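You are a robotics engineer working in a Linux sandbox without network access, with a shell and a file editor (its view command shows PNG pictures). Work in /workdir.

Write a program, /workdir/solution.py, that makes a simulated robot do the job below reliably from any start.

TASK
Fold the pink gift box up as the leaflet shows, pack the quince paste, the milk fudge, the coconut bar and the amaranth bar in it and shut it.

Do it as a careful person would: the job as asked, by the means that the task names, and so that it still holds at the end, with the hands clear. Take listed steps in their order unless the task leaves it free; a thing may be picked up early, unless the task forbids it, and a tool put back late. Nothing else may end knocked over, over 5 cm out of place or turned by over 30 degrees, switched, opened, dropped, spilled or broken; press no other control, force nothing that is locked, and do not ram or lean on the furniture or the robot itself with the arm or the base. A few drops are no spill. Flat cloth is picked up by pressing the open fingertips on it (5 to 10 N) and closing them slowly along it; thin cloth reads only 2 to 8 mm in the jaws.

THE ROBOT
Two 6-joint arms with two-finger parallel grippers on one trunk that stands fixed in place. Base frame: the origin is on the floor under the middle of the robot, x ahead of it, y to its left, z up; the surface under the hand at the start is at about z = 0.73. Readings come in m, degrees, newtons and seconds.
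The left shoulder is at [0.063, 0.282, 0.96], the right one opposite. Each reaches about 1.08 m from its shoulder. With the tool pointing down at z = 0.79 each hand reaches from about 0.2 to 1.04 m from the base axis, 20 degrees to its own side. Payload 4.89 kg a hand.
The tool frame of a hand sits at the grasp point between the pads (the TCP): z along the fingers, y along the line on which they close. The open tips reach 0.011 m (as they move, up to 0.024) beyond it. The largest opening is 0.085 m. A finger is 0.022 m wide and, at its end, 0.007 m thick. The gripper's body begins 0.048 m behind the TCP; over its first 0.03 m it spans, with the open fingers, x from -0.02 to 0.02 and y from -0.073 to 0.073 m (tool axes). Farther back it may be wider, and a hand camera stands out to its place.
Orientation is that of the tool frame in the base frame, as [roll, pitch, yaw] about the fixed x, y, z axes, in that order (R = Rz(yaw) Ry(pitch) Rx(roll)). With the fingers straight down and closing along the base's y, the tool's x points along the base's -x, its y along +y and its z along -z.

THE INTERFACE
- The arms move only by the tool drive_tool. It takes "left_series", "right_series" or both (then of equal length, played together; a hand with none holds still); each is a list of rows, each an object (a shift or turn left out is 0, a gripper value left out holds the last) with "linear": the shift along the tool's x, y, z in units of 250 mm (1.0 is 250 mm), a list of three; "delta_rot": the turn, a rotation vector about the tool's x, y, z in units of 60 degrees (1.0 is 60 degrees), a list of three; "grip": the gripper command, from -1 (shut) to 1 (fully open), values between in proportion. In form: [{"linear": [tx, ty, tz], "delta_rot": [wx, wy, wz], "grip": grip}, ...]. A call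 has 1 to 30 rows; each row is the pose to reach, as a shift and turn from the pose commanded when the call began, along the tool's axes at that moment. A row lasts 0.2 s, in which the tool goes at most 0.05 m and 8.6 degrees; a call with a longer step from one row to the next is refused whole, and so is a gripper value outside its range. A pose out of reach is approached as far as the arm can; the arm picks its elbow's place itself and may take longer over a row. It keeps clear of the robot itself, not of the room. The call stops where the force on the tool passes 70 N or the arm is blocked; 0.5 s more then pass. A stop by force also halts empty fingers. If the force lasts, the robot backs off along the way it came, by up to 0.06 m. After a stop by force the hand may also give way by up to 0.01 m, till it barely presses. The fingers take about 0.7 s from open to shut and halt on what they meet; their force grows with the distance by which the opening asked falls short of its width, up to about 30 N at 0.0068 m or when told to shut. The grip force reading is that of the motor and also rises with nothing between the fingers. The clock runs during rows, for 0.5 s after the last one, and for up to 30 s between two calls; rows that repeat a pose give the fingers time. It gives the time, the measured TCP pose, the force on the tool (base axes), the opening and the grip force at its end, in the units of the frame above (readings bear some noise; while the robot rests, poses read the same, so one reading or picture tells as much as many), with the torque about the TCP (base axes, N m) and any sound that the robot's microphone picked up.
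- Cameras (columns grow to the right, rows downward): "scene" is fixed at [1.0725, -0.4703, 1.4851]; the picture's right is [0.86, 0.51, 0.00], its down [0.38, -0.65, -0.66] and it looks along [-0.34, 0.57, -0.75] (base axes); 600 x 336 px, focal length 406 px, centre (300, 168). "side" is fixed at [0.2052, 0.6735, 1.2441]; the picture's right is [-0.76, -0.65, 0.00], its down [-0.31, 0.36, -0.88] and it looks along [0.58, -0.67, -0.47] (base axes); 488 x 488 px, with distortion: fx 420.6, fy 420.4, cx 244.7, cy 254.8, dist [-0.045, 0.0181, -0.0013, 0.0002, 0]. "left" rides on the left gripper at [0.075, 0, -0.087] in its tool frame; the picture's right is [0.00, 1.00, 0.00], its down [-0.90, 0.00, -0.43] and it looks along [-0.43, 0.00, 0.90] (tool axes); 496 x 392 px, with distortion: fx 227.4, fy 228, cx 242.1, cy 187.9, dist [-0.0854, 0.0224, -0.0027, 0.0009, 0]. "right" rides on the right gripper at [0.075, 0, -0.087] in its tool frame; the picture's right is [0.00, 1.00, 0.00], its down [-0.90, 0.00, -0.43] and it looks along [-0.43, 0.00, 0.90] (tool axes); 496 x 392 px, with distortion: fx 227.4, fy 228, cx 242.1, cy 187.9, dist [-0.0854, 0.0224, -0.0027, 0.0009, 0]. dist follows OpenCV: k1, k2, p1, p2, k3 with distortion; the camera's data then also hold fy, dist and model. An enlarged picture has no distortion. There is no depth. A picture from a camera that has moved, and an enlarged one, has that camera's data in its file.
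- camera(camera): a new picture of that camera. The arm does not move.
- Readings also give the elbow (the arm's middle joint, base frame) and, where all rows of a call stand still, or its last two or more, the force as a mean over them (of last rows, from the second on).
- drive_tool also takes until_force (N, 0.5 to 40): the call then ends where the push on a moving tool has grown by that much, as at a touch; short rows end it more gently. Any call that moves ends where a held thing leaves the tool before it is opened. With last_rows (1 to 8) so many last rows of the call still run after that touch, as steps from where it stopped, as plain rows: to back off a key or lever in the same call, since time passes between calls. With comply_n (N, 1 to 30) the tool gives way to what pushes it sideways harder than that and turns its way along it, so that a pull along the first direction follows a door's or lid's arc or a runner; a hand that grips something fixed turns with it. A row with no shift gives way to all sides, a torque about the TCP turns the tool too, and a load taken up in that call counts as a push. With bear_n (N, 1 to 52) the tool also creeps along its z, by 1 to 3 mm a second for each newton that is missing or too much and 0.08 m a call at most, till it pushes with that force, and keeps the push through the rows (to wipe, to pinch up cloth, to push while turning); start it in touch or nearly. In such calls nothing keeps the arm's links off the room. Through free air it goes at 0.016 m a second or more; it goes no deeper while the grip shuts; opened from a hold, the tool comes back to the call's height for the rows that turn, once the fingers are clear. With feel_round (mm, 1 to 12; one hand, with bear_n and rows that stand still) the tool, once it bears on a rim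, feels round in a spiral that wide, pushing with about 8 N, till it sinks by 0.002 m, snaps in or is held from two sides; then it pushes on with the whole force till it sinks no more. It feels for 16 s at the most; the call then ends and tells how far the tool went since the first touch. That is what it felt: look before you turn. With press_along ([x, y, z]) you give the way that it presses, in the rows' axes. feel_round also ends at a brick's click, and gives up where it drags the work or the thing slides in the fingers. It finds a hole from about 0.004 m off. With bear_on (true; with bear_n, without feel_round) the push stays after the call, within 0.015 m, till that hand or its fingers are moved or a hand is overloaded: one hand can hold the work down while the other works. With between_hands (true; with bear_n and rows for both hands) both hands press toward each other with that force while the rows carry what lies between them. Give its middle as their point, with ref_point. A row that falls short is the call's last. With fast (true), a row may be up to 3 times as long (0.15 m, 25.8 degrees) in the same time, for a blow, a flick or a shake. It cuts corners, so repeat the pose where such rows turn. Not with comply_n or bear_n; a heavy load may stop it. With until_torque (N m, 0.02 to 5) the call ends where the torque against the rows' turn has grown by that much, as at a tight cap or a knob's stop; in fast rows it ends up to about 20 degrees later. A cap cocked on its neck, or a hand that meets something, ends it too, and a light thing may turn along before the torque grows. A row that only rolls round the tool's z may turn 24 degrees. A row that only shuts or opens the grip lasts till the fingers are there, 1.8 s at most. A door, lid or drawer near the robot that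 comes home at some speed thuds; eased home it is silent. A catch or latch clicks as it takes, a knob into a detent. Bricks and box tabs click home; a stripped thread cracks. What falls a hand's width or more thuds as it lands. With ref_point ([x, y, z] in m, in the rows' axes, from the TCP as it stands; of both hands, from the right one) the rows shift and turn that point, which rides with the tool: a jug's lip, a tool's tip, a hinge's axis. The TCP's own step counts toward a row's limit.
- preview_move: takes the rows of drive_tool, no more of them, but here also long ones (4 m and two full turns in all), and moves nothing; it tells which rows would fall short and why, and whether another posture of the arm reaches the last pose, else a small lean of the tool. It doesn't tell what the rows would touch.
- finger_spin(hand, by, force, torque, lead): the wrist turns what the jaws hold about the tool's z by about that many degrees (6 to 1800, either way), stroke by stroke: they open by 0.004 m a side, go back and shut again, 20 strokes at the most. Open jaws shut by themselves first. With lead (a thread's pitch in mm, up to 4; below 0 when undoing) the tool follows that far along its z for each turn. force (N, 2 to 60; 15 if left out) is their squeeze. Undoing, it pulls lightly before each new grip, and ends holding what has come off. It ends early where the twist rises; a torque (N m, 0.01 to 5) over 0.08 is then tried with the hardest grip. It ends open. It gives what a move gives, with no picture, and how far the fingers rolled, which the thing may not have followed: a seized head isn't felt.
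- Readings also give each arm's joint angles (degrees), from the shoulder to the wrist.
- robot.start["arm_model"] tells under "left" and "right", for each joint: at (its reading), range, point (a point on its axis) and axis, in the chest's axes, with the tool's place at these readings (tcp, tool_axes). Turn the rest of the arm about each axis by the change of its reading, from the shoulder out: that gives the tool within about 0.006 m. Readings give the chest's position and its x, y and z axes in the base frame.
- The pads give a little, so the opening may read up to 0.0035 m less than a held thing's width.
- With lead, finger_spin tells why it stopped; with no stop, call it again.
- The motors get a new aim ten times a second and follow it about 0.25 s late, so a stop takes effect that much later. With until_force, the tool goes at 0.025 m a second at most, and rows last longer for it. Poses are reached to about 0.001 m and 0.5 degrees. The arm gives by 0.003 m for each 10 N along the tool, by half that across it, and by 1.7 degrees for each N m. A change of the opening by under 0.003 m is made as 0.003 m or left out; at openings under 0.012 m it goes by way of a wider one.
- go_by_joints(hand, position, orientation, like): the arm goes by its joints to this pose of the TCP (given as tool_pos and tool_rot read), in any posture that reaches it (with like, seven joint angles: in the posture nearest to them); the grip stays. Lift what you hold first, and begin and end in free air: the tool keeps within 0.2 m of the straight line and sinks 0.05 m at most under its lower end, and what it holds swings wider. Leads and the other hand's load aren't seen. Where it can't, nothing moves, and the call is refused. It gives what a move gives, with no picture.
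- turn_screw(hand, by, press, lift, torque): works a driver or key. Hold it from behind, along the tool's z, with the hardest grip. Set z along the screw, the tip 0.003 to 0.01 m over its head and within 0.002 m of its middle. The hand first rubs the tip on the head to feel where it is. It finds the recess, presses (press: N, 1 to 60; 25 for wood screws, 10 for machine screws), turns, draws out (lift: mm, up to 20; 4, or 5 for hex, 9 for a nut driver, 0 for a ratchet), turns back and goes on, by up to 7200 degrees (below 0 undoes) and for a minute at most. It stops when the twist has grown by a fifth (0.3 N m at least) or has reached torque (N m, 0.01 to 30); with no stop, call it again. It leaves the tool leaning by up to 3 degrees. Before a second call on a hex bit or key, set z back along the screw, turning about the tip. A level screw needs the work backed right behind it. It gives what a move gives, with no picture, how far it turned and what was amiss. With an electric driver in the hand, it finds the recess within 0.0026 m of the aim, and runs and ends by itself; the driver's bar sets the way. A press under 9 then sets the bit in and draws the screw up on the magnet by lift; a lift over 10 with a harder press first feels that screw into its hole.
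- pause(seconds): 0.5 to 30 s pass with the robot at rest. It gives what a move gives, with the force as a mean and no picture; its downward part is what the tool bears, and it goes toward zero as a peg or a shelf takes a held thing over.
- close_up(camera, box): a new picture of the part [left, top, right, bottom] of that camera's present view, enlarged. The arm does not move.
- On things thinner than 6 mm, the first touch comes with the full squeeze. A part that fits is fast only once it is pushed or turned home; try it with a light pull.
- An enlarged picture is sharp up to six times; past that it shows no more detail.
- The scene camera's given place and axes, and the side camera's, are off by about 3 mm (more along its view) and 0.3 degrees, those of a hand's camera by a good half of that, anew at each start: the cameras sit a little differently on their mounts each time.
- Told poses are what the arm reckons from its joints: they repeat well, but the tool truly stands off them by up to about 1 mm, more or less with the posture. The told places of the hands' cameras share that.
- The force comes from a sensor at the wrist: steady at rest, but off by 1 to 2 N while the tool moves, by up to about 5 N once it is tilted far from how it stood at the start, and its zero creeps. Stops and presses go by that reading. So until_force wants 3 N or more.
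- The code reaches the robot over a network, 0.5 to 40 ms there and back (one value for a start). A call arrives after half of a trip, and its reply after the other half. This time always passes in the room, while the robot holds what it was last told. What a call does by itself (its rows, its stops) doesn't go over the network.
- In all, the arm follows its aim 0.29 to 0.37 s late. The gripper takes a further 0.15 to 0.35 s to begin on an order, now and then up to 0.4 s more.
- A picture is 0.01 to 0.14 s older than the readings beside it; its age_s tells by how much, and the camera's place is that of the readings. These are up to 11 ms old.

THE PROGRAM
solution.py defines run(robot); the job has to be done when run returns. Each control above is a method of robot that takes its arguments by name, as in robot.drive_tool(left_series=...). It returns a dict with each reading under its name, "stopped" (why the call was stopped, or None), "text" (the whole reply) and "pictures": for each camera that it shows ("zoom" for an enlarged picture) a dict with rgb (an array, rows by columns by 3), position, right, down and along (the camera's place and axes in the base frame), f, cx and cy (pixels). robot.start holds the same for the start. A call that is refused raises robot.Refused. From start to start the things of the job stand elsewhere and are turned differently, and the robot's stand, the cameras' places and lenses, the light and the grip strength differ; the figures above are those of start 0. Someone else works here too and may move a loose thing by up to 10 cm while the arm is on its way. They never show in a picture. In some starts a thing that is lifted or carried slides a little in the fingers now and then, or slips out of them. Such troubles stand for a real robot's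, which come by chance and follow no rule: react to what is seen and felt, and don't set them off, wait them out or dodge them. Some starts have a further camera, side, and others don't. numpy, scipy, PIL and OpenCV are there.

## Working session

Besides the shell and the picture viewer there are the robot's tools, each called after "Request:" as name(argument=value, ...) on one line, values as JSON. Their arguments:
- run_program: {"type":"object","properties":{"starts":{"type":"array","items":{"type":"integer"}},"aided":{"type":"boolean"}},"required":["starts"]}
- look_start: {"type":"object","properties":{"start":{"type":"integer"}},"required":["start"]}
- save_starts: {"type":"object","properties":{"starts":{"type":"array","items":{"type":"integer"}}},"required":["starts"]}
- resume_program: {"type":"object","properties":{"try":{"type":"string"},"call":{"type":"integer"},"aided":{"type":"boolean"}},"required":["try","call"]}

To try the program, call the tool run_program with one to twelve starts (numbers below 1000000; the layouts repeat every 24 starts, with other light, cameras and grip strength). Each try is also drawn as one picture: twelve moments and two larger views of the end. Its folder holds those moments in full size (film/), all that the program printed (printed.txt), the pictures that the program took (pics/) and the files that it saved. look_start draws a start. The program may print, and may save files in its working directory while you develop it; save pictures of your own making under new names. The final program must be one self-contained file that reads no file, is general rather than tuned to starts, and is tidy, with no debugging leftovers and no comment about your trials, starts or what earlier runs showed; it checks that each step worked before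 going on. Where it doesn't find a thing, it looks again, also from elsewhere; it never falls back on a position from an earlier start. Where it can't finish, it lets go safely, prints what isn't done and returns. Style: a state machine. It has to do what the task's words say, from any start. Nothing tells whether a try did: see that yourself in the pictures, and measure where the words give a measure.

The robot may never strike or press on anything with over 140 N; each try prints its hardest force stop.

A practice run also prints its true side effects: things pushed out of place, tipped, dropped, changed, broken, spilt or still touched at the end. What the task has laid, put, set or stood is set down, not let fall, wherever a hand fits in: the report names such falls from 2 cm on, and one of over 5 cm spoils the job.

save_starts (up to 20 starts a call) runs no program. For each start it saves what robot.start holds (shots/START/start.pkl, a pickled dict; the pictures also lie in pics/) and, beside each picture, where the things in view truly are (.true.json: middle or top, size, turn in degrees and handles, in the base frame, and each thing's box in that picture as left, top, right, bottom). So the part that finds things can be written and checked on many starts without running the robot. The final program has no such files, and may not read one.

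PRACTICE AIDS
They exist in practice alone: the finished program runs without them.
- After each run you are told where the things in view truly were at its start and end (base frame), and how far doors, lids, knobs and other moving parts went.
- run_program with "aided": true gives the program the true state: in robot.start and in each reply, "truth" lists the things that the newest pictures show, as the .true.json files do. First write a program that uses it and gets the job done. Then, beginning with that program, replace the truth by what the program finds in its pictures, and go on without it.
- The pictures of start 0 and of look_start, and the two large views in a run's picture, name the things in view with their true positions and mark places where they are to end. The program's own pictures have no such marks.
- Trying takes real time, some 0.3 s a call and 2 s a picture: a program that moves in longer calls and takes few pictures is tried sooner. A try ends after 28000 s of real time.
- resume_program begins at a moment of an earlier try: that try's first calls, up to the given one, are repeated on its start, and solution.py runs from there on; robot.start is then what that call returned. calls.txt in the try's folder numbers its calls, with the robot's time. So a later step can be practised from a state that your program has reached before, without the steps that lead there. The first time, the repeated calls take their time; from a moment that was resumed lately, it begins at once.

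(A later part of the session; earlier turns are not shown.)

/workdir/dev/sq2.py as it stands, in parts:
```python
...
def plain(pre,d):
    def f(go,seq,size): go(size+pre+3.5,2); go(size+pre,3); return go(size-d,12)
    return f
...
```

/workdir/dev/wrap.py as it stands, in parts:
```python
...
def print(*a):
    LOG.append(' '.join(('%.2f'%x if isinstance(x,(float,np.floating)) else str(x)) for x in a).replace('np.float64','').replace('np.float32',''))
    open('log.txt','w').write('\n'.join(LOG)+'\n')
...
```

```bash
cd /workdir && cat src/g_job.py
```

```text
# -------- The state machine -------------------------------------------------------------------------------------------

class State(Enum):
    SURVEY = auto()
    PARK = auto()
    DRAG = auto()
    BACK_WALL = auto()
    FRONT_WALL = auto()
    EARS = auto()
    SIDE_WALLS = auto()
    SLIDE = auto()
    PACK = auto()
    WINGS = auto()
    FLAP = auto()
    LID = auto()
    RECOVER = auto()
    GIVE_UP = auto()
    END = auto()


# How often a state may be entered: 4 times, unless it is listed here.
MOST_VISITS = {State.SURVEY: 45, State.PARK: 14, State.DRAG: 16, State.EARS: 6, State.SIDE_WALLS: 6, State.PACK: 12,
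               State.WINGS: 6, State.RECOVER: 14}
MOST_KNOCKS = 4
# The leaflet's steps in their order, each with the least angles of the hinges that show it done.
STEPS = {State.BACK_WALL: {"back wall": 70},
         State.FRONT_WALL: {"front wall": 75},
         State.EARS: {f"{hand} {end} ear": 78 for hand in HANDS for end in ("front", "back")},
         State.SIDE_WALLS: {f"{hand} inner wall": 90 for hand in HANDS},
         State.PACK: {},
         State.WINGS: {f"{hand} wing": 70 for hand in HANDS},
         State.FLAP: {"flap": 28},
         State.LID: {"lid": 85}}
# The ways a side wall may stand (outer wall, top, inner wall): wrapped loosely, locked, flat or sprung back.
LOOSE, LOCKED = (89, 88, 89), (90, 90, 90)
SPRUNG = ((0, 0, 0), (30, 50, 0), (52, 50, 55), (52, 31, 73))
BACK_SETTINGS = [{"back wall": wall, "lid": lid} for wall in range(72, 93, 3) for lid in (-16, -8, 0)]
# Where the hands look down on the table from; when something is not found, they take the next place.
VANTAGES = ((0.68, 0.2, 1.2), (0.62, 0.32, 1.17), (0.74, 0.16, 1.14))
LOOK_FROM = ((190, 10, 180), (33, 0, -90))
STAND_BY = ((290, 0, 170), UPRIGHT, OPENING)


def side_settings(hand, shapes):
    return [{f"{hand} {part}": angle for part, angle in zip(("outer wall", "wall top", "inner wall"), shape)}
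            for shape in shapes]


class Job:
    """One method for each state: it does its step, measures the result and names the next state."""

    def __init__(self, robot):
        self.arms = Arms(robot)
        self.eyes = Eyes(self.arms)
        self.grid = Grid(*AREA, 0.002)
        self.box = BoxFrame((0.75, 0, TABLE_HEIGHT), 0)
        self.table = self.site = None
        self.angles = {}
        self.sweets, self.packed = {}, {}
        self.holds = {}
        self.load = None
        self.visits = Counter()
        self.misses = 0

    def work(self, state=State.SURVEY):
        while state is not State.END:
            self.visits[state] += 1
            if self.visits[state] > MOST_VISITS.get(state, 4):
                state = State.GIVE_UP
            try:
                state = getattr(self, state.name.lower())()
            except (Setback, ValueError, self.arms.robot.Refused) as setback:
                print(f"{state.name}: {setback}")
                state = State.END if state is State.GIVE_UP else State.RECOVER

    # What is done, and what comes next

    def undone(self, step, hand=""):
        """The hinges, or the sweets, that a step still lacks."""
        if step is State.PACK:
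            return [name for name in TINTS if name not in self.packed]
        return [hinge for hinge, least in STEPS[step].items()
                if hinge.startswith(hand) and self.angles.get(hinge, 0) < least]

    def side_to_do(self, step, first):
        return next(box for box in (self.frame(first), self.frame(-first)) if self.undone(step, box.worker))

    def next_step(self):
        if not self.holds and self.misplaced():
            return State.PARK
        if self.off_site() > 1:
            return State.SLIDE if not self.undone(State.FRONT_WALL) else State.DRAG
        return next((step for step in STEPS if self.undone(step)), State.END)

    def packing_pose(self):
        return BoxFrame(self.site.to_base((0, INLAND_Y - OVERHANG_Y, 0)), self.site.yaw)

    def goal(self):
        """Where the box belongs: over the table's edge until its walls are up, then wholly on the table."""
        return self.site.facing(1) if self.undone(State.SIDE_WALLS) else self.packing_pose()

    def off_site(self):
        """How far the box is from there, in units of what is tolerable."""
        x, y, _ = self.goal().from_base(self.box.origin)
        slack = 1 if not self.angles else 1.4 if self.undone(State.SIDE_WALLS) else 5
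        return max(abs(x) / 8, abs(y) / 3, abs(wrapped(self.box.yaw - self.site.yaw)) / 1.2) / slack

    def frame(self, way=1):
        """The box as the hand nearer to its site sees it, or (way = -1) as the other one does."""
        return self.box.facing(way * self.site.side)

    # Looking

    def views_from_above(self):
        x, y, z = VANTAGES[self.misses % len(VANTAGES)]
        self.arms.fly({hand: [(np.array([x, way * y, z]), attitude(0, 0, 180), OPENING)]
                       for hand, way in zip(HANDS, (1, -1))})
        views = []
        for hand, way in zip(HANDS, (1, -1)):
            half = ((0.47, 0.55), (0.47, -0.1), (1.12, 0.6), (1.12, -0.1))
            views += self.eyes.look(np.array([(ahead, way * side, TABLE_HEIGHT) for ahead, side in half]), hand)
        return views

    def drifts(self):
        """While the side walls are being wrapped: for each wall not yet locked, the settings it may have sagged to."""
        loose = [hand for hand in HANDS if self.undone(State.SIDE_WALLS, hand) and not self.undone(State.EARS)]
        groups = [side_settings(hand, (*SPRUNG, LOOSE)) for hand in loose]
        if len(loose) == 2:
            groups += [BACK_SETTINGS, [{"front wall": angle} for angle in range(90, 74, -5)]]
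        return groups

    def fit(self, views, box, least, mounts=None):
        """Fits the model to the views, reading sagged walls anew if need be; tells whether enough of it agrees."""
        angles, drifts = dict(self.angles), self.drifts()
        for _ in range(4 if drifts else 1):
            box, agreement = fit_box(views, box, angles, mounts)
            if agreement > least:
                self.box, self.angles = box, angles
                return True
            for settings in drifts:
                angles.update(likeliest(views, box, angles, settings))
        return False

    def find_box(self, views):
        """Searches the whole table for the box; tells whether its model fits what was found."""
        yaws = self.site.yaw + np.arange(-60, 61, 4) if self.angles else range(-180, 180, 4)
        box = search_box(views, self.box, self.angles, yaws)
        if self.angles:
            box = search_box(views, box, self.angles, box.yaw + np.arange(-20, 21, 4))
        else:
            self.eyes.balance(views, box)
        return self.fit(views, box, 0.3, mounts=None if self.site else self.eyes.mounts)

    def inspect_blank(self, views):
        """Looks at the blank closely from two sides with each hand, which also shows how the cameras sit."""
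        x, y, _ = self.box.to_base(BLANK_MIDDLE)
        for ahead, camera in ((0.03, 180), (0.0, 90)):
            self.arms.fly({hand: [(np.array([min(x + ahead, 0.76), y + way * 0.12, TABLE_HEIGHT + 0.19]),
                                   attitude(0, 0, way * camera), OPENING)] for hand, way in zip(HANDS, (1, -1))})
            views = views + self.eyes.look(box_points(self.box, {}), *HANDS)
        self.box = fit_box(views, self.box, {}, mounts=self.eyes.mounts)[0]

    def inspect_box(self):
        """Measures the pose of the standing box from both sides."""
        self.arms.fly({box.worker: [box.tips(*LOOK_FROM)] for box in (self.frame(), self.frame(-1))})
        views = self.eyes.look(box_points(self.box, self.angles), *HANDS)
        if not self.fit(views, self.box, 0.35):
            raise Setback("the box is not where it was")

    def verify(self, views):
        if not in_place(views, self.box, self.angles):
            raise Setback("the box has been moved")

    def examine(self, box, settings):
        """The working hand looks at the box and notes which of these settings its hinges have."""
        self.arms.fly({box.worker: [box.tips(*LOOK_FROM)]})
        views = self.eyes.look(box_points(self.box, *({**self.angles, **setting} for setting in settings)), box.worker)
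        self.angles.update(likeliest(views, self.box, self.angles, settings))
        self.verify(views)
        return views[0]

    def find_sweets(self, views):
        """Searches the table, and then the box, for the sweets not yet packed; tells whether all are found."""
        names = self.undone(State.PACK)
        allowed = self.table.open_ground()
        if self.angles:
            allowed &= ~grown(self.grid.paint([footprint(self.box, -86, 86, -54, 54)]), 6)
        self.sweets = named(search_sweets(views, self.grid, range(0, 180, 15), len(names), allowed), names)
        missing = [name for name in names if name not in self.sweets]
        if missing and not self.undone(State.SIDE_WALLS):
            self.find_in_box(missing[0])
        return len(self.sweets) + len(self.packed) == len(TINTS)

    def find_in_box(self, name):
        """Looks into the box for a sweet besides those that are known to be there."""
        box = self.frame()
        self.stand_by()
        grid = Grid(box.origin - 0.12, box.origin + 0.12, 0.0015)
        free = grid.paint([footprint(box, -64, 64, -37, 37)]) & ~grid.paint(map(Sweet.outline, self.packed.values()))
        self.arms.fly({box.worker: [box.tips(point, UPRIGHT, OPENING) for point in ((120, -20, 170), (0, 15, 240))]})
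        views = self.eyes.look(footprint(box, -90, 90, -60, 60), box.worker)
        for sweet in search_sweets(views, grid, range(0, 180, 6), 1, free, box.origin):
            self.packed[name] = sweet

    # Holding the box

    def hold(self, box, take, release):
        """This frame's holding hand takes the box over from its working hand."""
        if box.holder not in self.holds:
            self.holds[box.holder] = release, box
            take(self.arms, box)
        self.let_go(box.worker)

    def let_go(self, hand):
        if hand in self.holds:
            release, box = self.holds.pop(hand)
            release(self.arms, box)

    def stand_by(self, *hands):
        frames = [box for box in (self.site, self.site.mirror()) if box.worker in (hands or HANDS)]
        self.arms.fly({box.worker: [box.tips(*STAND_BY)] for box in frames})

    def free_hands(self):
        """Puts back what is being carried, lets the box go and lifts both hands clear."""
        if self.load:
            put_back(self.arms, *self.load)
        self.load = None
        for hand in sorted(HANDS, key=lambda hand: hand in self.holds):
            self.arms.settle(hand)
            self.let_go(hand)
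            self.arms.withdraw(hand)

    # Making room for the work

    def box_side(self, thing):
        """1 for a thing to the right of the box's site, -1 for one to its left."""
        return 1 if self.site.facing(1).from_base(thing.origin)[0] > 0 else -1

    def nearest_hand(self, sweet):
        return self.site.facing(self.box_side(sweet)).worker

    def busy_ground(self):
        outlines = [footprint(self.site, *zone) for zone in HAND_ZONES]
        if not self.angles:
            outlines += swept_outlines(drag_plan(self.box, self.site))
        return self.grid.gauge(self.grid.paint(outlines))

    def neighbours(self, name):
        outlines = [sweet.outline() for other, sweet in self.sweets.items() if other != name]
        return self.grid.gauge(self.grid.paint(outlines))

    def other_things(self, besides=False):
        return self.grid.gauge(self.table.behind_edge & ~(self.table.bare | besides))

    def box_ground(self, box):
        """The ground under the standing box and its spread wings."""
        return self.grid.gauge(self.grid.paint([footprint(box, -90, 90, -56, 56), footprint(box, -122, 122, 48, 60)]))

    def standing_ground(self):
        return self.box_ground(self.box) if self.angles else self.grid.gauge(self.grid.paint([]))

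    def reaches(self, grip):
        return self.arms.stretch(grip.hand, grip.at(100)) < ARM_REACH

    def packing_grip(self, name, tilt):
        """The best grip by a sweet's ends that leads on to the box; None if it cannot be taken so where it lies."""
        sweet, neighbours, things = self.sweets[name], self.neighbours(name), self.other_things()
        box = self.box_ground(self.packing_pose() if self.undone(State.SIDE_WALLS) else self.box)
        grips = [grip for grip in grips_on(sweet, [self.nearest_hand(sweet)], [tilt], [SWEET_LENGTH])
                 if self.reaches(grip) and neighbours(grip.fingers()) > 3 and box(grip.sweep()) > 8
                 and abs(self.site.from_base(sweet.origin)[0]) > 160]
        return max(grips, key=lambda grip: min(things(grip.sweep()), 15) - abs(grip.yaw + 90) / 20, default=None)

    def misplaced(self):
        """The sweets that lie in the work's way or cannot be taken well."""
        busy, folding = self.busy_ground(), self.undone(State.SIDE_WALLS)
        return [name for name, sweet in self.sweets.items()
                if (folding and busy(sweet.outline()) < 8)
                or not all(self.packing_grip(name, tilt) for tilt in PACKING_TILTS)]

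    def parking_grip(self, name):
        """The grip that has most room round a sweet."""
        sweet = self.sweets[name]
        neighbours, box, things = self.neighbours(name), self.standing_ground(), self.other_things()
        grips = list(filter(self.reaches, grips_on(sweet, HANDS, (6, 18, 30))))
        if not grips:
            raise Setback(f"the {name} is out of reach")
        return max(grips, key=lambda grip: 4 * min(neighbours(grip.fingers()), 8) + 8 * min(box(grip.body()), 6)
                   + min(things(grip.body()), 10) / 2 - grip.tilt / 6 + 20 * (grip.hand == self.nearest_hand(sweet)))

    def parking_place(self, name, grip):
        """The grip's pose at the roomiest place that is out of the work's way and has a clear way to it."""
        neighbours, box, things = self.neighbours(name), self.standing_ground(), self.other_things()
        ahead = self.other_things(besides=grown(self.grid.paint([grip.body()]), 8))
        busy, brink, side = self.busy_ground(), self.grid.gauge(~self.table.bare), self.box_side(grip)
        spots = self.grid.points(TABLE_HEIGHT)[::3, ::3][self.table.bare[::3, ::3]]
        spots = spots[self.site.facing(side).from_base(spots)[:, 0] > 0]
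        choices = []
        for yaw in (yaw for yaw in (-175, -90, -5) if abs(yaw - grip.yaw) < 135):
            goal = grip.moved((0, 0, 0), yaw)
            sweet = Sweet((0, 0, 0), yaw + 90 * (grip.span < SWEET_LENGTH))
            again = max(grips_on(sweet, [grip.hand], [6], [SWEET_LENGTH]), key=lambda again: side * again.yaw)
            outline, fingers, body = (spots[:, None] + points[::2] for points in (
                sweet.outline(), np.vstack([goal.fingers(), again.fingers()]), np.vstack([goal.body(), again.body()])))
            poses = [goal.at(100)] + [again.leaning(tilt).at(100) for tilt in PACKING_TILTS]
            stretch = np.max([self.arms.stretch(grip.hand, (spots + position, axes)) for position, axes, _ in poses], 0)
            room = np.min([busy(outline) - 14, brink(outline) - 6, neighbours(fingers) - 8, neighbours(outline) - 26,
                           (ARM_REACH - 0.015 - stretch) * 1000], 0)
            way = np.hstack([places[:, None] + grip.moved((0, 0, 0), turned).body()[::3]
                             for places, turned in way_round(grip, spots, yaw)])
            score = (np.minimum(room, 12) * 4 + np.minimum(box(way), 6) * 6 + np.minimum(ahead(way), 12) * 2.5
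                     + np.minimum(things(body), 20) / 2 - np.linalg.norm(spots - grip.origin, axis=1) * 40
                     - abs(again.yaw + 90) / 30)
            choices.append((score.max(), room[score.argmax()], yaw, tuple(spots[score.argmax()])))
        _, room, yaw, spot = max(choices)
        if room < 0:
            raise Setback(f"there is no room to set the {name} aside")
        return grip.moved(spot, yaw)

    def sight_sweet(self, name, grip, heights):
        """Looks at a sweet from one height after another, as glare may hide it, and aims the grip anew."""
        sweet = self.sweets[name]
        for height in heights:
            self.arms.fly({grip.hand: [grip.open_at(height)]})
            found = confirm_sweet(*self.eyes.look(footprint(sweet, -55, 55, -45, 45), grip.hand), sweet)
            if found:
                self.sweets[name] = found
                return grip.moved(found.origin, grip.yaw + found.yaw - sweet.yaw)
        raise Setback(f"the {name} is not where it was")

    def pick_up(self, name, grip):
        """Closes in on a sweet, looking on the way, and takes it. Returns the grip as made."""
        self.arms.fly({grip.hand: [grip.open_at(130)]})
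        for heights in ((100, 140), (40, 70, 100)):
            grip = self.sight_sweet(name, grip, heights)
        self.arms.fly({grip.hand: [grip.open_at(30)]})
        if not close_on_sweet(self.arms, grip, name):
            self.arms.move({grip.hand: [grip.open_at(0)] * 2})
            raise Setback(f"the fingers missed the {name}")
        return grip

    def free_slot(self, hand):
        """The side and row for the next sweet, and the height of what it will lie on."""
        own = 1 if hand == "right" else -1
        packed = self.grid.gauge(self.grid.paint(map(Sweet.outline, self.packed.values())))
        for side, row in ((own, BACK_ROW), (own, FRONT_ROW), (-own, BACK_ROW), (-own, FRONT_ROW)):
            if packed(footprint(self.box.facing(side), SLOT_X - 33, SLOT_X + 33, row - 14, row + 14)) > 0:
                return side, row, CARD
        return own, BACK_ROW, CARD + SWEET_HEIGHT

    # The states

    def survey(self):
        """Finds the box and the sweets from above."""
        views = self.views_from_above()
        found = self.find_box(views)
        if found:
            if not self.angles and (self.site is None or self.off_site() < 2):
                self.inspect_blank(views)
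            if self.site is None:
                self.table = Table(views, self.grid, self.box)
            found = self.find_sweets(views)
        if not found:
            self.misses += 1
            return State.SURVEY if self.misses < 9 else State.GIVE_UP
        self.table.bare |= grown(self.grid.paint(map(Sweet.outline, self.sweets.values())), 9) & self.table.behind_edge
        self.site = self.site or choose_site(self.table)
        if self.angles:
            self.stand_by()
            self.inspect_box()
        return self.next_step()

    def park(self):
        """Sets aside a sweet that lies in the way."""
        name = max(self.misplaced(), key=lambda name: min(self.neighbours(name)(self.parking_grip(name).fingers()), 8))
        grip = self.parking_grip(name)
        goal = self.parking_place(name, grip)
        self.stand_by()
        grip = self.pick_up(name, grip)
        way = [grip.at(28)] + [grip.moved(*pose).at(28) for pose in way_round(grip, goal.origin, goal.yaw)]
        self.load = grip, way
        carry(self.arms, grip.hand, way[:1])
        carry(self.arms, grip.hand, way[1:])
        set_down(self.arms, goal)
        self.load = None
        return State.SURVEY

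    def drag(self):
        """Drags the blank to the table's edge."""
        first, last = drag_plan(self.box, self.site)[:2]
        holds = drag_holds(self.arms, self.table, first, last, flat=not self.angles)
        hover(self.arms, holds, 70)
        hover(self.arms, holds, 25)
        self.verify(self.eyes.look(box_points(self.box, self.angles), *HANDS))
        drag_blank(self.arms, holds, first, last)
        return State.SURVEY

    def back_wall(self):
        """Raises the back wall, with the lid on it."""
        box = self.frame()
        if self.angles.get("back wall", 0) < 30:
            self.let_go(box.holder)
            self.stand_by()
            approach_blank(self.arms, box)
            self.verify(self.eyes.look(box_points(self.box, self.angles), *HANDS))
            self.holds[box.holder] = release_base, box
            lift_lid(self.arms, box)
        else:
            self.hold(box, press_base_from_front, release_base)
            go_behind_lid(self.arms, box, self.angles["back wall"], self.angles["lid"], -8)
        set_back_wall(self.arms, box)
        self.examine(box, [{"back wall": wall, "lid": lid} for wall in range(0, 96, 4) for lid in (0, -16)])
        if self.angles["back wall"] < 30:
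            self.angles.clear()
            raise Setback("the finger missed the lid")
        self.arms.lift_off(box.holder)
        del self.holds[box.holder]
        return self.next_step()

    def front_wall(self):
        """Raises the front wall."""
        box = self.frame()
        self.hold(box, press_base, release_base)
        set_front_wall(self.arms, box)
        self.examine(box, [{"front wall": angle} for angle in range(90, -1, -5)])
        return self.next_step()

    def ears(self):
        """Turns in the two ears on one side."""
        box = self.side_to_do(State.EARS, -1)
        self.hold(box, pinch_front_wall, release_front_wall)
        self.arms.fly({box.worker: [box.tips(*LOOK_FROM)]})
        ears = self.undone(State.EARS, box.worker)
        for ear in ears:
            (set_front_ear if "front" in ear else set_back_ear)(self.arms, box)
        view = self.examine(box, [{"back wall": wall} for wall in range(72, 93, 4)])
        self.angles.update({ear: edge_angle(view, self.box, self.angles, ear) for ear in ears})
        return self.next_step()

    def side_walls(self):
        """Wraps one side wall over its ears until its tabs click into the base."""
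        box = self.side_to_do(State.SIDE_WALLS, 1)
        self.hold(box, pinch_front_wall, release_front_wall)
        if (self.angles["lid"] < -8 or self.angles["back wall"] < 82) and self.visits[State.SIDE_WALLS] <= 2:
            nudge_upright(self.arms, box, 18)
            self.examine(box, BACK_SETTINGS)
            return State.SIDE_WALLS
        self.arms.fly({box.worker: [box.tips(*LOOK_FROM)]})
        clicks = self.arms.clicks
        if self.angles.get(f"{box.worker} outer wall", 0) < 45:
            wrap_side_wall(self.arms, box, self.table)
        else:
            rewrap_side_wall(self.arms, box)
        seat_side_wall(self.arms, box)
        for y in (WALL_Y, 22, -28):
            if self.arms.clicks < clicks + 2:
                press_side_wall(self.arms, box, y)
        view = self.examine(box, side_settings(box.worker, (*SPRUNG, LOCKED if self.arms.clicks > clicks else LOOSE)))
        if not self.undone(State.SIDE_WALLS, box.worker):
            upright = [{"back wall": 89, "lid": lid} for lid in range(-16, 7, 2)]
            self.angles.update(likeliest([view], self.box, self.angles, upright))
        return self.next_step()

    def slide(self):
        """Brings the standing box to where it belongs."""
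        box = self.frame(-1 if self.site.worker in self.holds else 1)
        self.hold(box, pinch_front_wall, release_front_wall)
        self.box = self.goal()
        box = self.box.facing(box.side)
        self.holds[box.holder] = release_front_wall, box
        slide_box(self.arms, box)
        self.let_go(box.holder)
        self.inspect_box()
        return self.next_step()

    def pack(self):
        """Sets the next sweet into the box, while the other hand watches that the box stays put."""
        name = self.undone(State.PACK)[0]
        hand = self.nearest_hand(self.sweets[name])
        side, row, floor = self.free_slot(hand)
        box, own = self.box.facing(side), self.box.facing(1 if hand == "right" else -1)
        self.arms.fly({hand: [own.tips(*STAND_BY)], own.holder: [own.mirror().tips(*LOOK_FROM)]})
        grip = self.pick_up(name, self.packing_grip(name, PACKING_TILTS[row < 0]))
        over, down = way_to_box(grip, box, row), way_into_box(grip, box, row, floor)
        self.load = grip, over + down
        carry(self.arms, hand, over[:3])
        self.verify(self.eyes.glance(box_points(self.box, self.angles), own.holder))
        carry(self.arms, hand, over[3:])
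        self.verify(self.eyes.glance(box_points(self.box, self.angles), own.holder))
        carry(self.arms, hand, down, stride=17)
        self.load = None
        release_in_box(self.arms, grip, box, row)
        slot = Sweet(box.to_base((SLOT_X, row, 0)), box.yaw)
        found = confirm_sweet(*self.eyes.look(footprint(box, -85, 85, -55, 55), hand), slot)
        self.stand_by(hand)
        if not found:
            return State.SURVEY
        self.packed[name] = Sweet(found.origin, found.yaw)
        del self.sweets[name]
        if not self.sweets:
            self.inspect_box()
        return self.next_step()

    def wings(self):
        """Turns in one of the lid's wings."""
        box = self.side_to_do(State.WINGS, -1)
        wing = f"{box.worker} wing"
        self.let_go(box.worker)
        self.hold(box, pinch_flap, release_flap)
        set_wing(self.arms, box)
        self.angles[wing] = edge_angle(self.examine(box, [{wing: 0}, {wing: 84}]), self.box, self.angles, wing)
        return self.next_step()

    def flap(self):
        """Bends the tuck flap."""
        box = self.frame()
        self.let_go(box.worker)
        self.hold(box, pinch_flap, release_flap)
        self.holds[box.worker] = leave_back, box.mirror()
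        back_box(self.arms, box.mirror())
        set_flap(self.arms, box)
        del self.holds[box.holder]
        self.examine(box.mirror(), [{"flap": flap, "lid": lid} for flap in range(0, 81, 4) for lid in (0, 6)])
        return self.next_step()

    def lid(self):
        """Closes the lid, with the flap tucked in."""
        box = self.frame(-1)
        self.hold(box, back_box, leave_back)
        tuck_flap(self.arms, box, self.angles["lid"], self.angles["flap"])
        self.let_go(box.holder)
        press_lid(self.arms, box)
        self.examine(box, [{"lid": 90, "flap": 90}] + [{"lid": lid, "flap": 52} for lid in range(0, 75, 4)]
                     + [{"lid": lid, "flap": 96} for lid in range(70, 85, 4)])
        return self.next_step()

    def recover(self):
        self.free_hands()
        return State.SURVEY if self.arms.knocks < MOST_KNOCKS else State.GIVE_UP

    def give_up(self):
        print("Not done:", ", ".join(part for step in STEPS for part in self.undone(step)))
        self.free_hands()
        return State.END


def run(robot):
    Job(robot).work()
```

```bash
cd /workdir && cat src/a_core.py
```

```text
"""Folds the pink gift box, packs the four sweets in it and shuts it.

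Sweets that lie in the way are set aside, and the flat blank is dragged to the table's near edge, where a finger can get
under the card. One hand holds the box while the other folds it in the leaflet's order: back wall, front wall, ears,
side walls. Then the sweets go in, and wings, flap and lid are closed. After each step the hands' cameras compare the
box with a model of the card, and the state machine in `Job` goes on with the first step that does not show as done.

Lengths are in m in the base frame and in mm in a `BoxFrame`; angles are in degrees.
A lean is the three arguments of `attitude`.
"""
import math
import re
from collections import Counter
from enum import Enum, auto
from itertools import permutations

import cv2
import numpy as np
from scipy.spatial.transform import Rotation

HANDS = ("left", "right")
OPENING = 85.0
UP = np.array([0.0, 0.0, 1.0])
DOWN = -UP
TABLE_HEIGHT = 0.73
ARM_REACH = 0.905


class Setback(Exception):
    """A step could not be carried out."""


# -------- Geometry and the arms ---------------------------------------------------------------------------------------

def sin(degrees):
    return math.sin(math.radians(degrees))


def cos(degrees):
    return math.cos(math.radians(degrees))


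def unit(vector):
    vector = np.asarray(vector, float)
    return vector / np.linalg.norm(vector)


def turn(axis, degrees):
    return Rotation.from_rotvec(unit(axis) * math.radians(degrees)).as_matrix()


def heading(degrees):
    return np.array([cos(degrees), sin(degrees), 0.0])


def wrapped(degrees, period=360.0):
    return (degrees + period / 2) % period - period / 2


def attitude(tilt, toward, camera):
    """Tool axes: fingers down, camera at azimuth `camera`, then leant by `tilt` toward azimuth `toward`."""
    x = heading(camera)
    return turn(heading(toward + 90), tilt) @ np.column_stack([x, np.cross(DOWN, x), DOWN])


def tip_reach(width):
    """How far (mm) the fingertips stand out beyond the TCP at an opening."""
    return math.sqrt(58.0 ** 2 - (width / 2 - 5) ** 2) - 33.7


def tip_corners(axes, width):
    """The outer corners of the fingertips, from the middle between them."""
    half = width / 2 + 6.5
    return np.array([(x, y, 0.0) for x in (-11, 11) for y in (-half, half)]) @ axes.T


class Arms:
    """Drives the hands through waypoints (position in m, axes, opening in mm or None) of the base frame."""

    def __init__(self, robot):
        self.robot = robot
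        self.reading = robot.start
        self.clicks = self.knocks = 0
        self.aim = {hand: self.pose(hand) for hand in HANDS}
        self.shoulders = {hand: np.add(self.reading["chest position"], self.reading["arm_model"][hand]["point"][0])
                          for hand in HANDS}

    def pose(self, hand):
        angles = self.reading[hand + "_tool_rot"]
        return np.array(self.reading[hand + "_tool_pos"], float), Rotation.from_euler("xyz", angles, True).as_matrix()

    def width(self, hand):
        return self.reading[hand + "_gripper_width"] * 1000

    def squeeze(self, hand):
        return self.reading[hand + "_grip_force"]

    def settle(self, *hands):
        """In free air the measured pose is the commanded one."""
        for hand in hands:
            self.aim[hand] = self.pose(hand)

    def _steps(self, hand, way, stride, swing):
        position, axes = self.aim[hand]
        steps = []
        for goal, goal_axes, width in way:
            rotation = Rotation.from_matrix(axes.T @ goal_axes).as_rotvec()
            need = max(np.linalg.norm(goal - position) * 1000 / stride, math.degrees(np.linalg.norm(rotation)) / swing)
            count = max(1, math.ceil(need - 1e-9))
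            for share in np.arange(1, count + 1) / count:
                steps.append((position + (goal - position) * share,
                              axes @ Rotation.from_rotvec(rotation * share).as_matrix(), width))
            position, axes = goal, goal_axes
        return steps

    def _rows(self, hand, steps):
        position, axes = self.aim[hand]
        rows = []
        for goal, goal_axes, width in steps:
            row = {"linear": (axes.T @ (goal - position) / 0.25).tolist(),
                   "delta_rot": (Rotation.from_matrix(axes.T @ goal_axes).as_rotvec(degrees=True) / 60).tolist()}
            if width is not None:
                row["grip"] = float(np.clip(2 * width / OPENING - 1, -1, 1))
            rows.append(row)
        return rows

    def move(self, ways, stride=32.0, swing=8.0, watch=None, **options):
        """Plays one way for each hand named, in rows of at most `stride` mm and `swing` degrees.

        The robot also stops where it feels something leave the fingers; `watch` is called then."""
        steps = {hand: self._steps(hand, way, stride, swing) for hand, way in ways.items()}
        length = max(map(len, steps.values()))
        for series in steps.values():
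            series += [series[-1]] * (length - len(series))
        for first in range(0, length, 30):
            part = {hand: series[first:first + 30] for hand, series in steps.items()}
            rows = {hand + "_series": self._rows(hand, series) for hand, series in part.items()}
            self.reading = self.robot.drive_tool(**rows, **options)
            self.clicks += self.reading["text"].count("click")
            stopped = self.reading["stopped"]
            if stopped:
                self.settle(*ways)
                if "left the tool" not in stopped:
                    self.knocks += 1
                    raise Setback(stopped)
                if watch:
                    watch()
                row = first + int(re.search(r"row (\d+)", self.reading["text"])[1]) - 1
                rest = {hand: series[row:] for hand, series in steps.items()}
                return self.move(rest, stride, swing, watch, **options)
            for hand, series in part.items():
                self.aim[hand] = series[-1][:2]

    def fly(self, ways, **options):
        """A move that ends in free air."""
        self.move(ways, **options)
        self.settle(*ways)
        for hand, way in ways.items():
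            if np.linalg.norm(self.aim[hand][0] - way[-1][0]) > 0.01:
                raise Setback(f"the {hand} hand fell short")

    def stretch(self, hand, waypoint):
        """How far (m) a waypoint takes the wrist from the shoulder."""
        return np.linalg.norm(waypoint[0] - 0.24 * waypoint[1][..., 2] - self.shoulders[hand], axis=-1)

    def bear(self, hand, newtons, stay=False):
        """Presses the hand straight down on what is just under it."""
        position, axes = self.aim[hand]
        options = {"bear_on": True} if stay else {}
        self.move({hand: [(position, axes, None)] * 8}, bear_n=newtons, press_along=(axes.T @ DOWN).tolist(), **options)
        self.settle(hand)

    def lift_off(self, *hands):
        """Takes the hands off what they press on."""
        self.settle(*hands)
        self.move({hand: [self.raised(hand, 22)] for hand in hands}, stride=8)
        self.settle(*hands)

    def withdraw(self, hand):
        """Draws a hand back along its fingers, then up until it is clear of everything."""
        self.settle(hand)
        position, axes = self.aim[hand]
        if position[2] < TABLE_HEIGHT + 0.26:
            back = position - 0.06 * axes[:, 2]
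            clear = np.r_[back[:2], max(back[2], TABLE_HEIGHT + 0.26)]
            self.move({hand: [(back, axes, None), (clear, axes, None)]}, stride=25)
            self.settle(hand)

    def grip(self, hand, width):
        self.move({hand: [(*self.aim[hand], width)]})

    def wait(self, seconds):
        self.reading = self.robot.pause(seconds=seconds)

    def raised(self, hand, mm, width=None):
        position, axes = self.aim[hand]
        return position + UP * mm / 1000, axes, width


class BoxFrame:
    """The box's own frame, in mm: X to its right, Y toward its lid, Z up from the table.

    With side = -1 everything is mirrored, so that one description serves both hands."""

    def __init__(self, origin, yaw, side=1):
        self.origin, self.yaw, self.side = np.asarray(origin, float), yaw, side
        self.axes = turn(UP, yaw) @ np.diag([side, 1.0, 1.0])
        self.worker, self.holder = HANDS[::-1] if side > 0 else HANDS

    def facing(self, side):
        return BoxFrame(self.origin, self.yaw, side)

    def mirror(self):
        return self.facing(-self.side)

    def to_base(self, point):
        return self.origin + np.asarray(point, float) @ self.axes.T / 1000

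    def from_base(self, point):
        return (np.asarray(point, float) - self.origin) @ self.axes * 1000

    def tips(self, point, lean, width=0.0):
        """The waypoint that puts the middle between the fingertips at a point."""
        axes = self.axes @ attitude(*lean) @ np.diag([1.0, self.side, 1.0])
        return self.to_base(point) - axes[:, 2] * tip_reach(width) / 1000, axes, width

    def corner(self, point, lean, push=DOWN, width=0.0):
        """The waypoint that puts at a point the corner or edge of the fingertips that leads along `push`."""
        corners = tip_corners(attitude(*lean), width)
        lead = corners @ unit(push)
        return self.tips(np.asarray(point, float) - corners[lead > lead.max() - 0.3].mean(0), lean, width)

    def touching(self, point, lean, push, width=0.0):
        """The waypoint at which the fingertips, centred over a point of a face, just touch it along `push`."""
        push = unit(push)
        lead = (tip_corners(attitude(*lean), width) @ push).max()
        return self.tips(np.asarray(point, float) - push * lead, lean, width)
```

```bash
cd /workdir && cat dev/sq2.py; cat dev/b.sh dev/r2.sh; for n in 126 127 128 129 130 131 132 133 134 135; do for d in runs/${n}_*; do echo "== $d"; head -c 1500 $d/printed.txt; done; done
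```

```text
def run(robot):
    def go(w,n,z=0,x=0,y=0): return robot.drive_tool(right_series=[{'grip':2*w/85-1,'linear':[x/250,y/250,z/250]}]*n)
    def seq(ws): return robot.drive_tool(right_series=[{'grip':2*w/85-1} for w in ws])
    size=58.
    for name,N in PLAN:
        o=[]
        for n in range(N):
            r=V[name](go,seq,size); e='*' if r['stopped'] else ''; r=robot.pause(seconds=0.5)
            w,f=r['right_gripper_width']*1000,r['right_grip_force']; o.append('%s%.1f/%.1f'%(e,w,f))
            go(size+10,2)
            if f<1.5: size=w; break
        print(name,*o)
        if size<38: break
def plain(pre,d):
    def f(go,seq,size): go(size+pre+3.5,2); go(size+pre,3); return go(size-d,12)
    return f
def steps(*ds):
    def f(go,seq,size): go(size+7,2); go(size+3.3,3); return seq([size-d for d in ds]+[size-ds[-1]]*9)
    return f
V={'near':plain(0.5,6.5),'plain':plain(4,6.5),'far':plain(14,6.5),'steps':steps(-0.2,3.1,6.4),'slow':steps(-0.2,-0.2,-0.2,3.1,3.1,6.4),'near5':plain(0.5,5)}
#!/bin/bash
# b.sh [STOP_AT] [state file] [experiment]
cd /workdir; cat src/[a-g]_*.py dev/wrap.py $3 > solution.py
[ -n "$1" ] && [ "$1" != - ] && echo "STOP_AT='$1'" >> solution.py
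[ -n "$2" ] && [ "$2" != - ] && echo "RESUME='$(cat $2)'" >> solution.py
python3 -m py_compile solution.py && echo built; date
#!/bin/bash
cd /workdir; cat src/[a-g]_*.py dev/wrap.py $1 > solution.py
cat >> solution.py <<'P'
_run=run
def run(robot):
    robot.start.setdefault('arm_model',{h:{'point':[[0.063,s*0.282,0.0]]} for h,s in (('left',1),('right',-1))})
    _run(robot)
P
python3 -m py_compile solution.py && echo built
== runs/126_start234
145.0 w 0.0 F 29.3 [-0.3, 1.0, 1.2] [0.821, -0.2142, 0.7808] [179.6, 14.1, -120.3]
== runs/127_start234
204.9 w 0.0 F 33.1 [0.2, 0.6, 0.1] [0.5198, -0.0007, 0.7633] [-179.9, 45.7, -159.7]
== runs/128_start234
339.6 w 2.1 F 34.9 [-0.7, 1.7, 1.9] [0.5413, -0.0199, 0.7823] [180.0, 28.0, -89.5]
== runs/129_start234
508.8 w 0.0 F 26.8 [-1.3, 1.9, 0.8] [0.644, -0.1784, 0.9301] [147.2, 0.3, -180.0]
== runs/130_start234
start 474.1 w 61.9 F 0.2 [0.1, -1.4, -1.7] [0.8955, -0.1985, 0.7558] None
go 51.5 476.3 w 52.7 F 0.0 [-0.3, -1.6, -1.5] [0.8951, -0.1989, 0.7554] stopped in row 7 (right hand): the held thing left the tool; the commanded pose is now the measured one
  wait 477.3 w 52.7 F 0.1 [-0.3, -1.7, -1.5] [0.8951, -0.1988, 0.7554] None
  wait 478.3 w 52.7 F 0.1 [0.0, -1.8, -1.3] [0.8951, -0.1988, 0.7554] None
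== runs/131_start234
squeeze 8.0 482.9 w 50.0 F 0.1 stopped in row 7 (right hand): the held thing left the tool; the commanded pose is now the measured one
    491.5 w 50.0 F 0.1 None
    length 49.8 220
== runs/132_start234
Traceback (most recent call last):
  File "solution.py", line 5, in run
    o.append('%.2f:%.1f/%.1f'%(r['time']-t0,r['right_gripper_width']*1000,r['right_grip_force']))
                               ~^^^^^^^^
KeyError: 'time'
== runs/133_start234
near *51.7/3.6 52.5/2.8 51.7/4.1 52.1/2.5 *52.1/0.0
steps *46.0/0.9
far 42.4/14.7 42.4/13.8 42.4/14.6 42.4/14.2 42.4/13.5
plain 42.0/13.8 42.0/14.2 42.0/13.7 42.0/14.6 42.0/13.7
== runs/134_start234
low 53.6/8.6 53.6/9.9 53.6/9.9 *51.7/0.1
low5 *47.3/0.2
mid 43.7/13.1 43.7/13.2 43.7/15.2 43.7/14.9 43.7/14.6 43.7/13.8
high 43.7/15.5 43.7/12.9 43.7/13.5 43.7/13.9
== runs/135_start234
[0.895, -0.2029, 0.7516] [-179.9, 6.2, 90.3] [-0.1, -0.6, 0.1]
plain 53.6/9.6 53.6/10.2 *52.1/0.1
low5 *47.3/1.1
```

```bash
cd /workdir && ls runs/120_start234 | head; sed -n 260,272p runs/120_start234/calls.txt | cut -c1-400; ls dev; grep -n "SWEET_LENGTH\b" src/b_card.py src/d_scene.py | head
```

```text
calls.txt
film
film.png
pics
printed.txt
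solution.py
260 468.0 s close_up
261 469.5 s drive_tool
262 470.5 s pause
263 470.5 s close_up
264 471.8 s drive_tool
265 472.8 s drive_tool
266 474.1 s drive_tool
267 476.2 s drive_tool
268 478.1 s drive_tool
269 479.1 s pause
270 480.1 s pause
271 482.0 s drive_tool
272 484.2 s drive_tool
an.py
an2.py
b.sh
chk.py
dbg.py
e1.py
e10.py
e11.py
e12.py
e2.py
e3.py
e4.py
e5.py
e6.py
e7.py
e8.py
e9.py
ed.py
ev.py
ex.py
ext.py
f1.py
f2.py
f3.py
geo.py
last.sh
lg.sh
lib0.py
lib1.py
mont.py
peek.py
plan.py
r.py
r2.sh
s1.py
seq.py
sq.py
sq2.py
sw.py
swt.py
t54.py
t67.py
t68.py
trk.py
vis0.py
vt.py
wrap.py
x.py
x1.py
x108.py
x109.py
x110.py
x111.py
x112.py
x113.py
x114.py
x115.py
x116.py
x2.py
x50.py
x51.py
x52.py
x53.py
x54.py
x55.py
x58.py
x59.py
x60.py
x61.py
x62.py
x63.py
x64.py
x65.py
x65a.py
x66a.py
x68a.py
x69.py
x69a.py
x73.py
x74.py
x75.py
x76.py
x77.py
x78.py
x79.py
x82.py
x83.py
x84.py
x85.py
x86.py
x87.py
x88.py
xh.py
xs.py
src/d_scene.py:51:SWEET_LENGTH, SWEET_WIDTH, SWEET_HEIGHT = 58.0, 34.0, 17.0
src/d_scene.py:90:        long, wide = SWEET_LENGTH / 2 + abs(skew), SWEET_WIDTH / 2 + abs(side_skew)
```

```bash
cd /workdir && cat dev/wrap.py; grep -h -i "fudge" runs/*/printed.txt | grep -v "PACK:\|PARK:" | cut -c1-160 | tail -70
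```

```text
# ---------------------------------------------------------------- development only
import json, pickle, base64, zlib, traceback, time as _time
np.set_printoptions(suppress=True,linewidth=250,precision=2)
LOG=[]; REC=[]
def print(*a):
    LOG.append(' '.join(('%.2f'%x if isinstance(x,(float,np.floating)) else str(x)) for x in a).replace('np.float64','').replace('np.float32',''))
    open('log.txt','w').write('\n'.join(LOG)+'\n')
def tangles(tr):
    o=[]
    for t in tr:
        if t['name']=='pink gift box': o.insert(0,f"box {t['centre'][0]*1000:.0f},{t['centre'][1]*1000:.0f},{t['yaw']:.0f}"+(f" t{t['tilt']}" if t['tilt'] else ''))
        elif 'now' in t and t['name'].startswith('pink') and abs(t['now'])>0.9: o.append(''.join(w[0] for w in t['name'][14:].split())+'=%.0f'%t['now'])
    return ' '.join(sorted(o))
class Spy:
    def __init__(s,r,start): s.Refused=r.Refused; s.r=r; s.start=start; s.n=0; s.T={}; s.t=0; s.truth=[]; s.pic=0
    def __getattr__(s,name):
        def call(**k):
            s.n+=1; r=getattr(s.r,name)(**k); s.t=r.get('time',s.t)
            if r.get('pictures'):
                s.truth=r.get('truth',[]); s.pic=s.n
                for t in s.truth: s.T[t['name']]=t
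            extra=[l for l in r['text'].split('\n') if l.strip() and not l.startswith(('left_','right_','chest','time','stopped','stops so')) and 'joints allow' not in l] if name=='drive_tool' else []
            if r.get('stopped') or extra:
                fr=[f.name for f in traceback.extract_stack() if f.name not in('move','fly','grip','call','run','work','<module>','wrapper') and f.filename==traceback.extract_stack()[-1].filename]
                print(f'   ! {s.n}','/'.join(fr[-2:]),(r.get('stopped') or '').replace('; the commanded pose is now the measured one','').replace('stopped in ',''),*extra,*([f"{h[0]}:z{r[h+'_tool_pos'][2]:.3f} w{r[h+'_gripper_width']*1000:.1f} F{r[h+'_grip_force']}" for h in HANDS if h+'_series' in k] if r.get('stopped') else []))
            return r
        return call
def pose_of(b): return None if b is None else ([float(v) for v in b.origin],float(b.yaw),int(b.side))
def dump(job):
    d={}
    for k,v in job.__dict__.items():
        if k in('arms','eyes','grid') or callable(v): continue
        if k=='load': v=None
        if isinstance(v,BoxFrame): v=('BF',pose_of(v))
        elif isinstance(v,Table): v=('TB',{a:b for a,b in v.__dict__.items() if a!='grid'})
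        elif k=='sweets': v=('SW',{n:(w.origin,w.yaw,w.score,w.tint) for n,w in v.items()})
        elif isinstance(v,State): v=('ST',v.name)
        elif k=='packed': v=('SW',{n:(w.origin,w.yaw,w.score,w.tint) for n,w in v.items()})
        elif k=='holds': v=('HO',{h:(f.__name__,pose_of(b)) for h,(f,b) in v.items()})
        elif k=='visits': v=('VI',{a.name:b for a,b in v.items()})
        d[k]=v
    d['_mounts']=job.eyes.mounts; d['_aim']=job.arms.aim; d['_gains']=job.eyes.gains
    return d
def restore(job,d):
    for h in HANDS: job.eyes.mounts[h][:]=d['_mounts'][h]
    job.arms.aim=d['_aim']; job.eyes.gains.update(d.get('_gains',{}))
    for k,v in d.items():
        if k[0]=='_': continue
        if isinstance(v,tuple) and v and isinstance(v[0],str):
            if v[0]=='BF': v=BoxFrame(*v[1])
            elif v[0]=='TB': t=Table.__new__(Table); t.__dict__.update(v[1]); t.grid=job.grid; v=t
            elif v[0]=='SW': v={n:Sweet(*w) for n,w in v[1].items()}
            elif v[0]=='HO': v={h:(globals()[f],BoxFrame(*b)) for h,(f,b) in v[1].items()}
            elif v[0]=='VI': v=Counter({State[a]:b for a,b in v[1].items()})
        setattr(job,k,v)
def run(robot):
    start=dict(robot.start); R=globals().get('RESUME'); state=State.SURVEY
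    if R: R=pickle.loads(zlib.decompress(base64.b64decode(R))); start['arm_model']=R['_model']
    spy=Spy(robot,start); spy.n=R['_n'] if R else 0
    job=Job(spy)
    if R: restore(job,R); state=State[R['_state']]
    glance=job.eyes.glance
    def logged_look(points,*hands):
        views=[]
        for h in hands:
            views+=glance(points,h)
            REC.append(dict(n=spy.n,hand=h,by=['/'.join(f.name for f in traceback.extract_stack()[-6:-1]),''],truth=spy.truth,box=pose_of(job.box),angles=dict(job.angles),mount=job.eyes.mounts[h].tolist(),
              sweets={n:pose_of(w) for n,w in job.sweets.items()},packed={n:pose_of(w) for n,w in job.packed.items()},arms={g:[np.array(v).tolist() for v in job.arms.pose(g)]+[job.arms.width(g)] for g in HANDS},position=views[-1].position.tolist()))
        json.dump(REC,open('looks.json','w'),default=float)
        return views
    job.eyes.glance=logged_look
    pick=job.pick_up
    def logged_pick(name,grip):
        g=None
        try: g=pick(name,grip); return g
        finally:
            t=spy.T.get(name); print(f'   pick {spy.n}',name[:3],grip.hand[0],int(grip.span),grip.tilt,f'w={job.arms.width(grip.hand):.1f} F={job.arms.squeeze(grip.hand)}',t and (t['centre'],t['yaw']),g and t and g.from_base(t['centre'])[:2].round())
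    job.pick_up=logged_pick
    hold=job.hold
    def logged_hold(box,take,release):
        new=box.holder not in job.holds
        hold(box,take,release)
        if new and 'pinch' in take.__name__: print(f'   {take.__name__} w={job.arms.width(box.holder):.1f} F={job.arms.squeeze(box.holder)}')
    job.hold=logged_hold
    STOP=globals().get('STOP_AT')
    for st in State:
        if st.name.lower() not in vars(Job): continue
        def wrapper(st=st,f=getattr(job,st.name.lower())):
            if st.name==STOP: raise KeyboardInterrupt
            d=dump(job); d.update(_n=spy.n,_state=st.name,_model=start['arm_model']); open(f'state_{spy.n}.b64','wb').write(base64.b64encode(zlib.compress(pickle.dumps(d))))
            n0,A0,P0=spy.n,dict(job.angles),set(job.packed); r=None
            try: r=f(); return r
            finally:
                t=spy.T.get('pink gift box'); e=t and job.box.from_base(t['centre'])
                ch={k:v for k,v in job.angles.items() if A0.get(k)!=v}
                def ta(k):
                    t=[t for t in spy.truth if t['name'][14:].replace('lid wing','wing').replace('tuck flap','flap')==k]; return '%.0f'%t[0]['now'] if t else '?'
                o=[f'#{n0} {st.name} {spy.t:.0f}s {job.box.origin[0]*1000:.0f},{job.box.origin[1]*1000:.0f},{job.box.yaw:.1f}',(f"e({e[0]:.0f},{e[1]:.0f},{wrapped(t['yaw']-job.box.yaw):.0f})" if t else '')]
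                o+=[''.join(w[0] for w in k.split())+f'={v:.0f}/{ta(k)}' for k,v in ch.items()]
                if st is State.SURVEY and job.site and n0<3: o+=['site',(job.site.origin[:2]*1000).round(),job.site.side,' '.join(f"{n[:3]}{w.score:.2f}"+(f"e{np.linalg.norm(w.origin[:2]-spy.T[n]['centre'][:2])*1000:.0f}" if n in spy.T else '') for n,w in job.sweets.items())]
                for n in set(job.packed)-P0: w=job.packed[n]; o+=[n[:3],job.box.from_base(w.origin)[:2].round(),round(wrapped(w.yaw-job.box.yaw,180)),n in spy.T and (job.box.from_base(spy.T[n]['centre']).round(),spy.T[n]['tilt'])]
                print(*o)
        setattr(job,st.name.lower(),wrapper)
    try: experiment(job,spy) if 'experiment' in globals() else job.work(state)
    except KeyboardInterrupt: print('stopped on purpose')
    except Exception: print(traceback.format_exc()[-600:])
    print(f'[{spy.t:.0f}s #{spy.n}] end')
[{'name': 'pink gift box', 'centre': [0.775, -0.052, 0.731], 'size': [0.171, 0.107, 0.002], 'yaw': -98.0, 'tilt': 0, 'foot_top_z': [0.73, 0.732]}, {'name': 'qui
[{'name': 'pink gift box', 'centre': [0.775, -0.052, 0.731], 'size': [0.171, 0.107, 0.002], 'yaw': -98.0, 'tilt': 0, 'foot_top_z': [0.73, 0.732]}, {'name': 'qui
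Not done: left inner wall, right inner wall, quince paste, milk fudge, coconut bar, amaranth bar, left wing, right wing, flap, lid
[{'name': 'milk fudge', 'centre': [0.895, -0.204, 0.739], 'size': [0.058, 0.034, 0.017], 'yaw': 0.0, 'tilt': 0, 'foot_top_z': [0.73, 0.747]}]
```

```bash
cd /workdir && grep -H "pick .* mil " runs/*/log.txt | sed -E 's#runs/##; s#/log.txt: +pick [0-9]+##' | awk '{print $1,$4,$5,$6,$7}' | sort -n | tail -90 | column -c 200
```

```text
bash: column: command not found
```

```bash
cd /workdir && python3 - <<'E'
import glob,re,collections
rows=[]
for f in glob.glob('runs/*/log.txt'):
    n=int(f.split('/')[1].split('_')[0]); s=f.split('start')[1].split('/')[0]
    for l in open(f):
        m=re.search(r'pick \d+ (\w+) (\w) (\d+) (\d+) w=([\d.]+) F=([\d.]+)',l)
        if m: rows.append((n,s,m[1],int(m[3]),int(m[4]),float(m[5]),float(m[6])))
rows.sort()
last=None
for r in rows:
    if r[2]=='mil' and r[3]==58:
        if r[0]!=last: print('\n',r[0],end=': '); last=r[0]
        print(f'{r[5]}/{r[6]}',end=' ')
E
```

```text
 48: 56.1/3.7 56.1/4.1 55.6/5.1 55.3/6.4 55.9/3.5 55.6/4.1 56.0/3.9 55.6/4.4 56.1/4.4 55.5/4.9 55.7/3.8 55.7/4.3 55.9/4.1 
 49: 56.1/4.4 56.0/3.2 55.2/4.4 55.8/3.9 55.8/4.4 55.8/4.5 55.8/4.6 55.8/4.7 55.8/4.7 55.8/4.8 55.8/4.8 55.8/4.8 56.1/4.3 56.1/5.2 82.3/0.0 55.8/4.6 56.1/4.2 56.1/3.8 56.4/4.4 56.1/2.7 
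 52: 56.1/3.6 55.8/6.2 55.8/6.2 81.8/0.0 81.8/0.1 82.5/0.1 82.6/0.0 54.3/1.0 82.5/0.0 82.5/0.1 56.4/4.8 56.0/4.4 56.0/5.8 55.7/3.6 55.5/3.7 56.1/3.2 
 67: 54.5/7.7 55.7/5.1 55.7/5.1 55.2/8.3 49.2/3.6 55.3/7.8 53.3/2.2 50.8/4.6 50.8/4.6 55.2/7.4 
 70: 54.0/8.6 54.1/8.2 54.0/9.2 54.0/10.6 54.5/9.7 54.0/14.4 55.2/9.2 55.2/7.8 54.3/10.5 54.3/9.8 54.7/7.7 54.5/7.5 
 72: 54.4/9.1 54.7/9.6 54.3/9.1 54.7/8.4 54.5/9.9 54.5/9.9 54.9/8.3 54.0/9.2 54.0/8.1 54.4/10.8 54.4/10.9 54.5/14.8 55.2/7.2 54.4/8.0 54.4/8.0 54.4/11.5 
 80: 54.8/7.6 
 81: 54.4/9.5 53.9/9.8 53.9/9.8 53.6/9.6 53.6/8.3 54.4/10.1 54.4/10.0 54.3/8.6 54.0/8.4 54.4/10.0 54.4/8.5 54.4/10.5 54.0/8.7 54.4/9.7 54.0/9.1 54.0/9.3 54.0/8.5 54.0/8.4 54.0/11.3 
 90: 54.3/11.5 53.6/9.1 54.4/8.3 54.4/7.0 54.9/10.2 54.0/7.7 54.9/7.4 54.9/7.4 54.4/9.8 54.9/7.0 54.9/7.1 54.8/10.6 54.4/12.0 54.4/10.3 54.4/7.2 
 91: 55.2/9.3 54.8/9.7 54.4/7.5 54.7/8.6 53.8/8.5 54.8/5.8 54.8/6.2 54.5/7.7 54.5/7.9 54.0/10.2 54.3/7.1 54.7/6.8 54.5/10.5 54.5/9.0 54.0/8.9 54.4/7.6 54.4/7.4 54.3/9.1 
 96: 54.0/11.3 54.8/10.4 53.9/9.7 54.7/6.5 54.3/10.7 54.8/6.8 55.1/6.8 54.5/8.8 55.6/7.0 54.8/11.2 54.4/11.3 54.5/9.5 54.5/7.4 54.9/9.8 54.3/10.4 
 102: 54.3/10.5 
```

```bash
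cd /workdir && cp dev/sq2.py solution.py && cat >> solution.py <<'E'
V={str(d):plain(4,d) for d in (3.5,4.0,4.5,5.0,5.5,6.0,6.5)}
PLAN=[(k,4) for k in V]
E
python3 -m py_compile solution.py && echo ok
```

```text
ok
```

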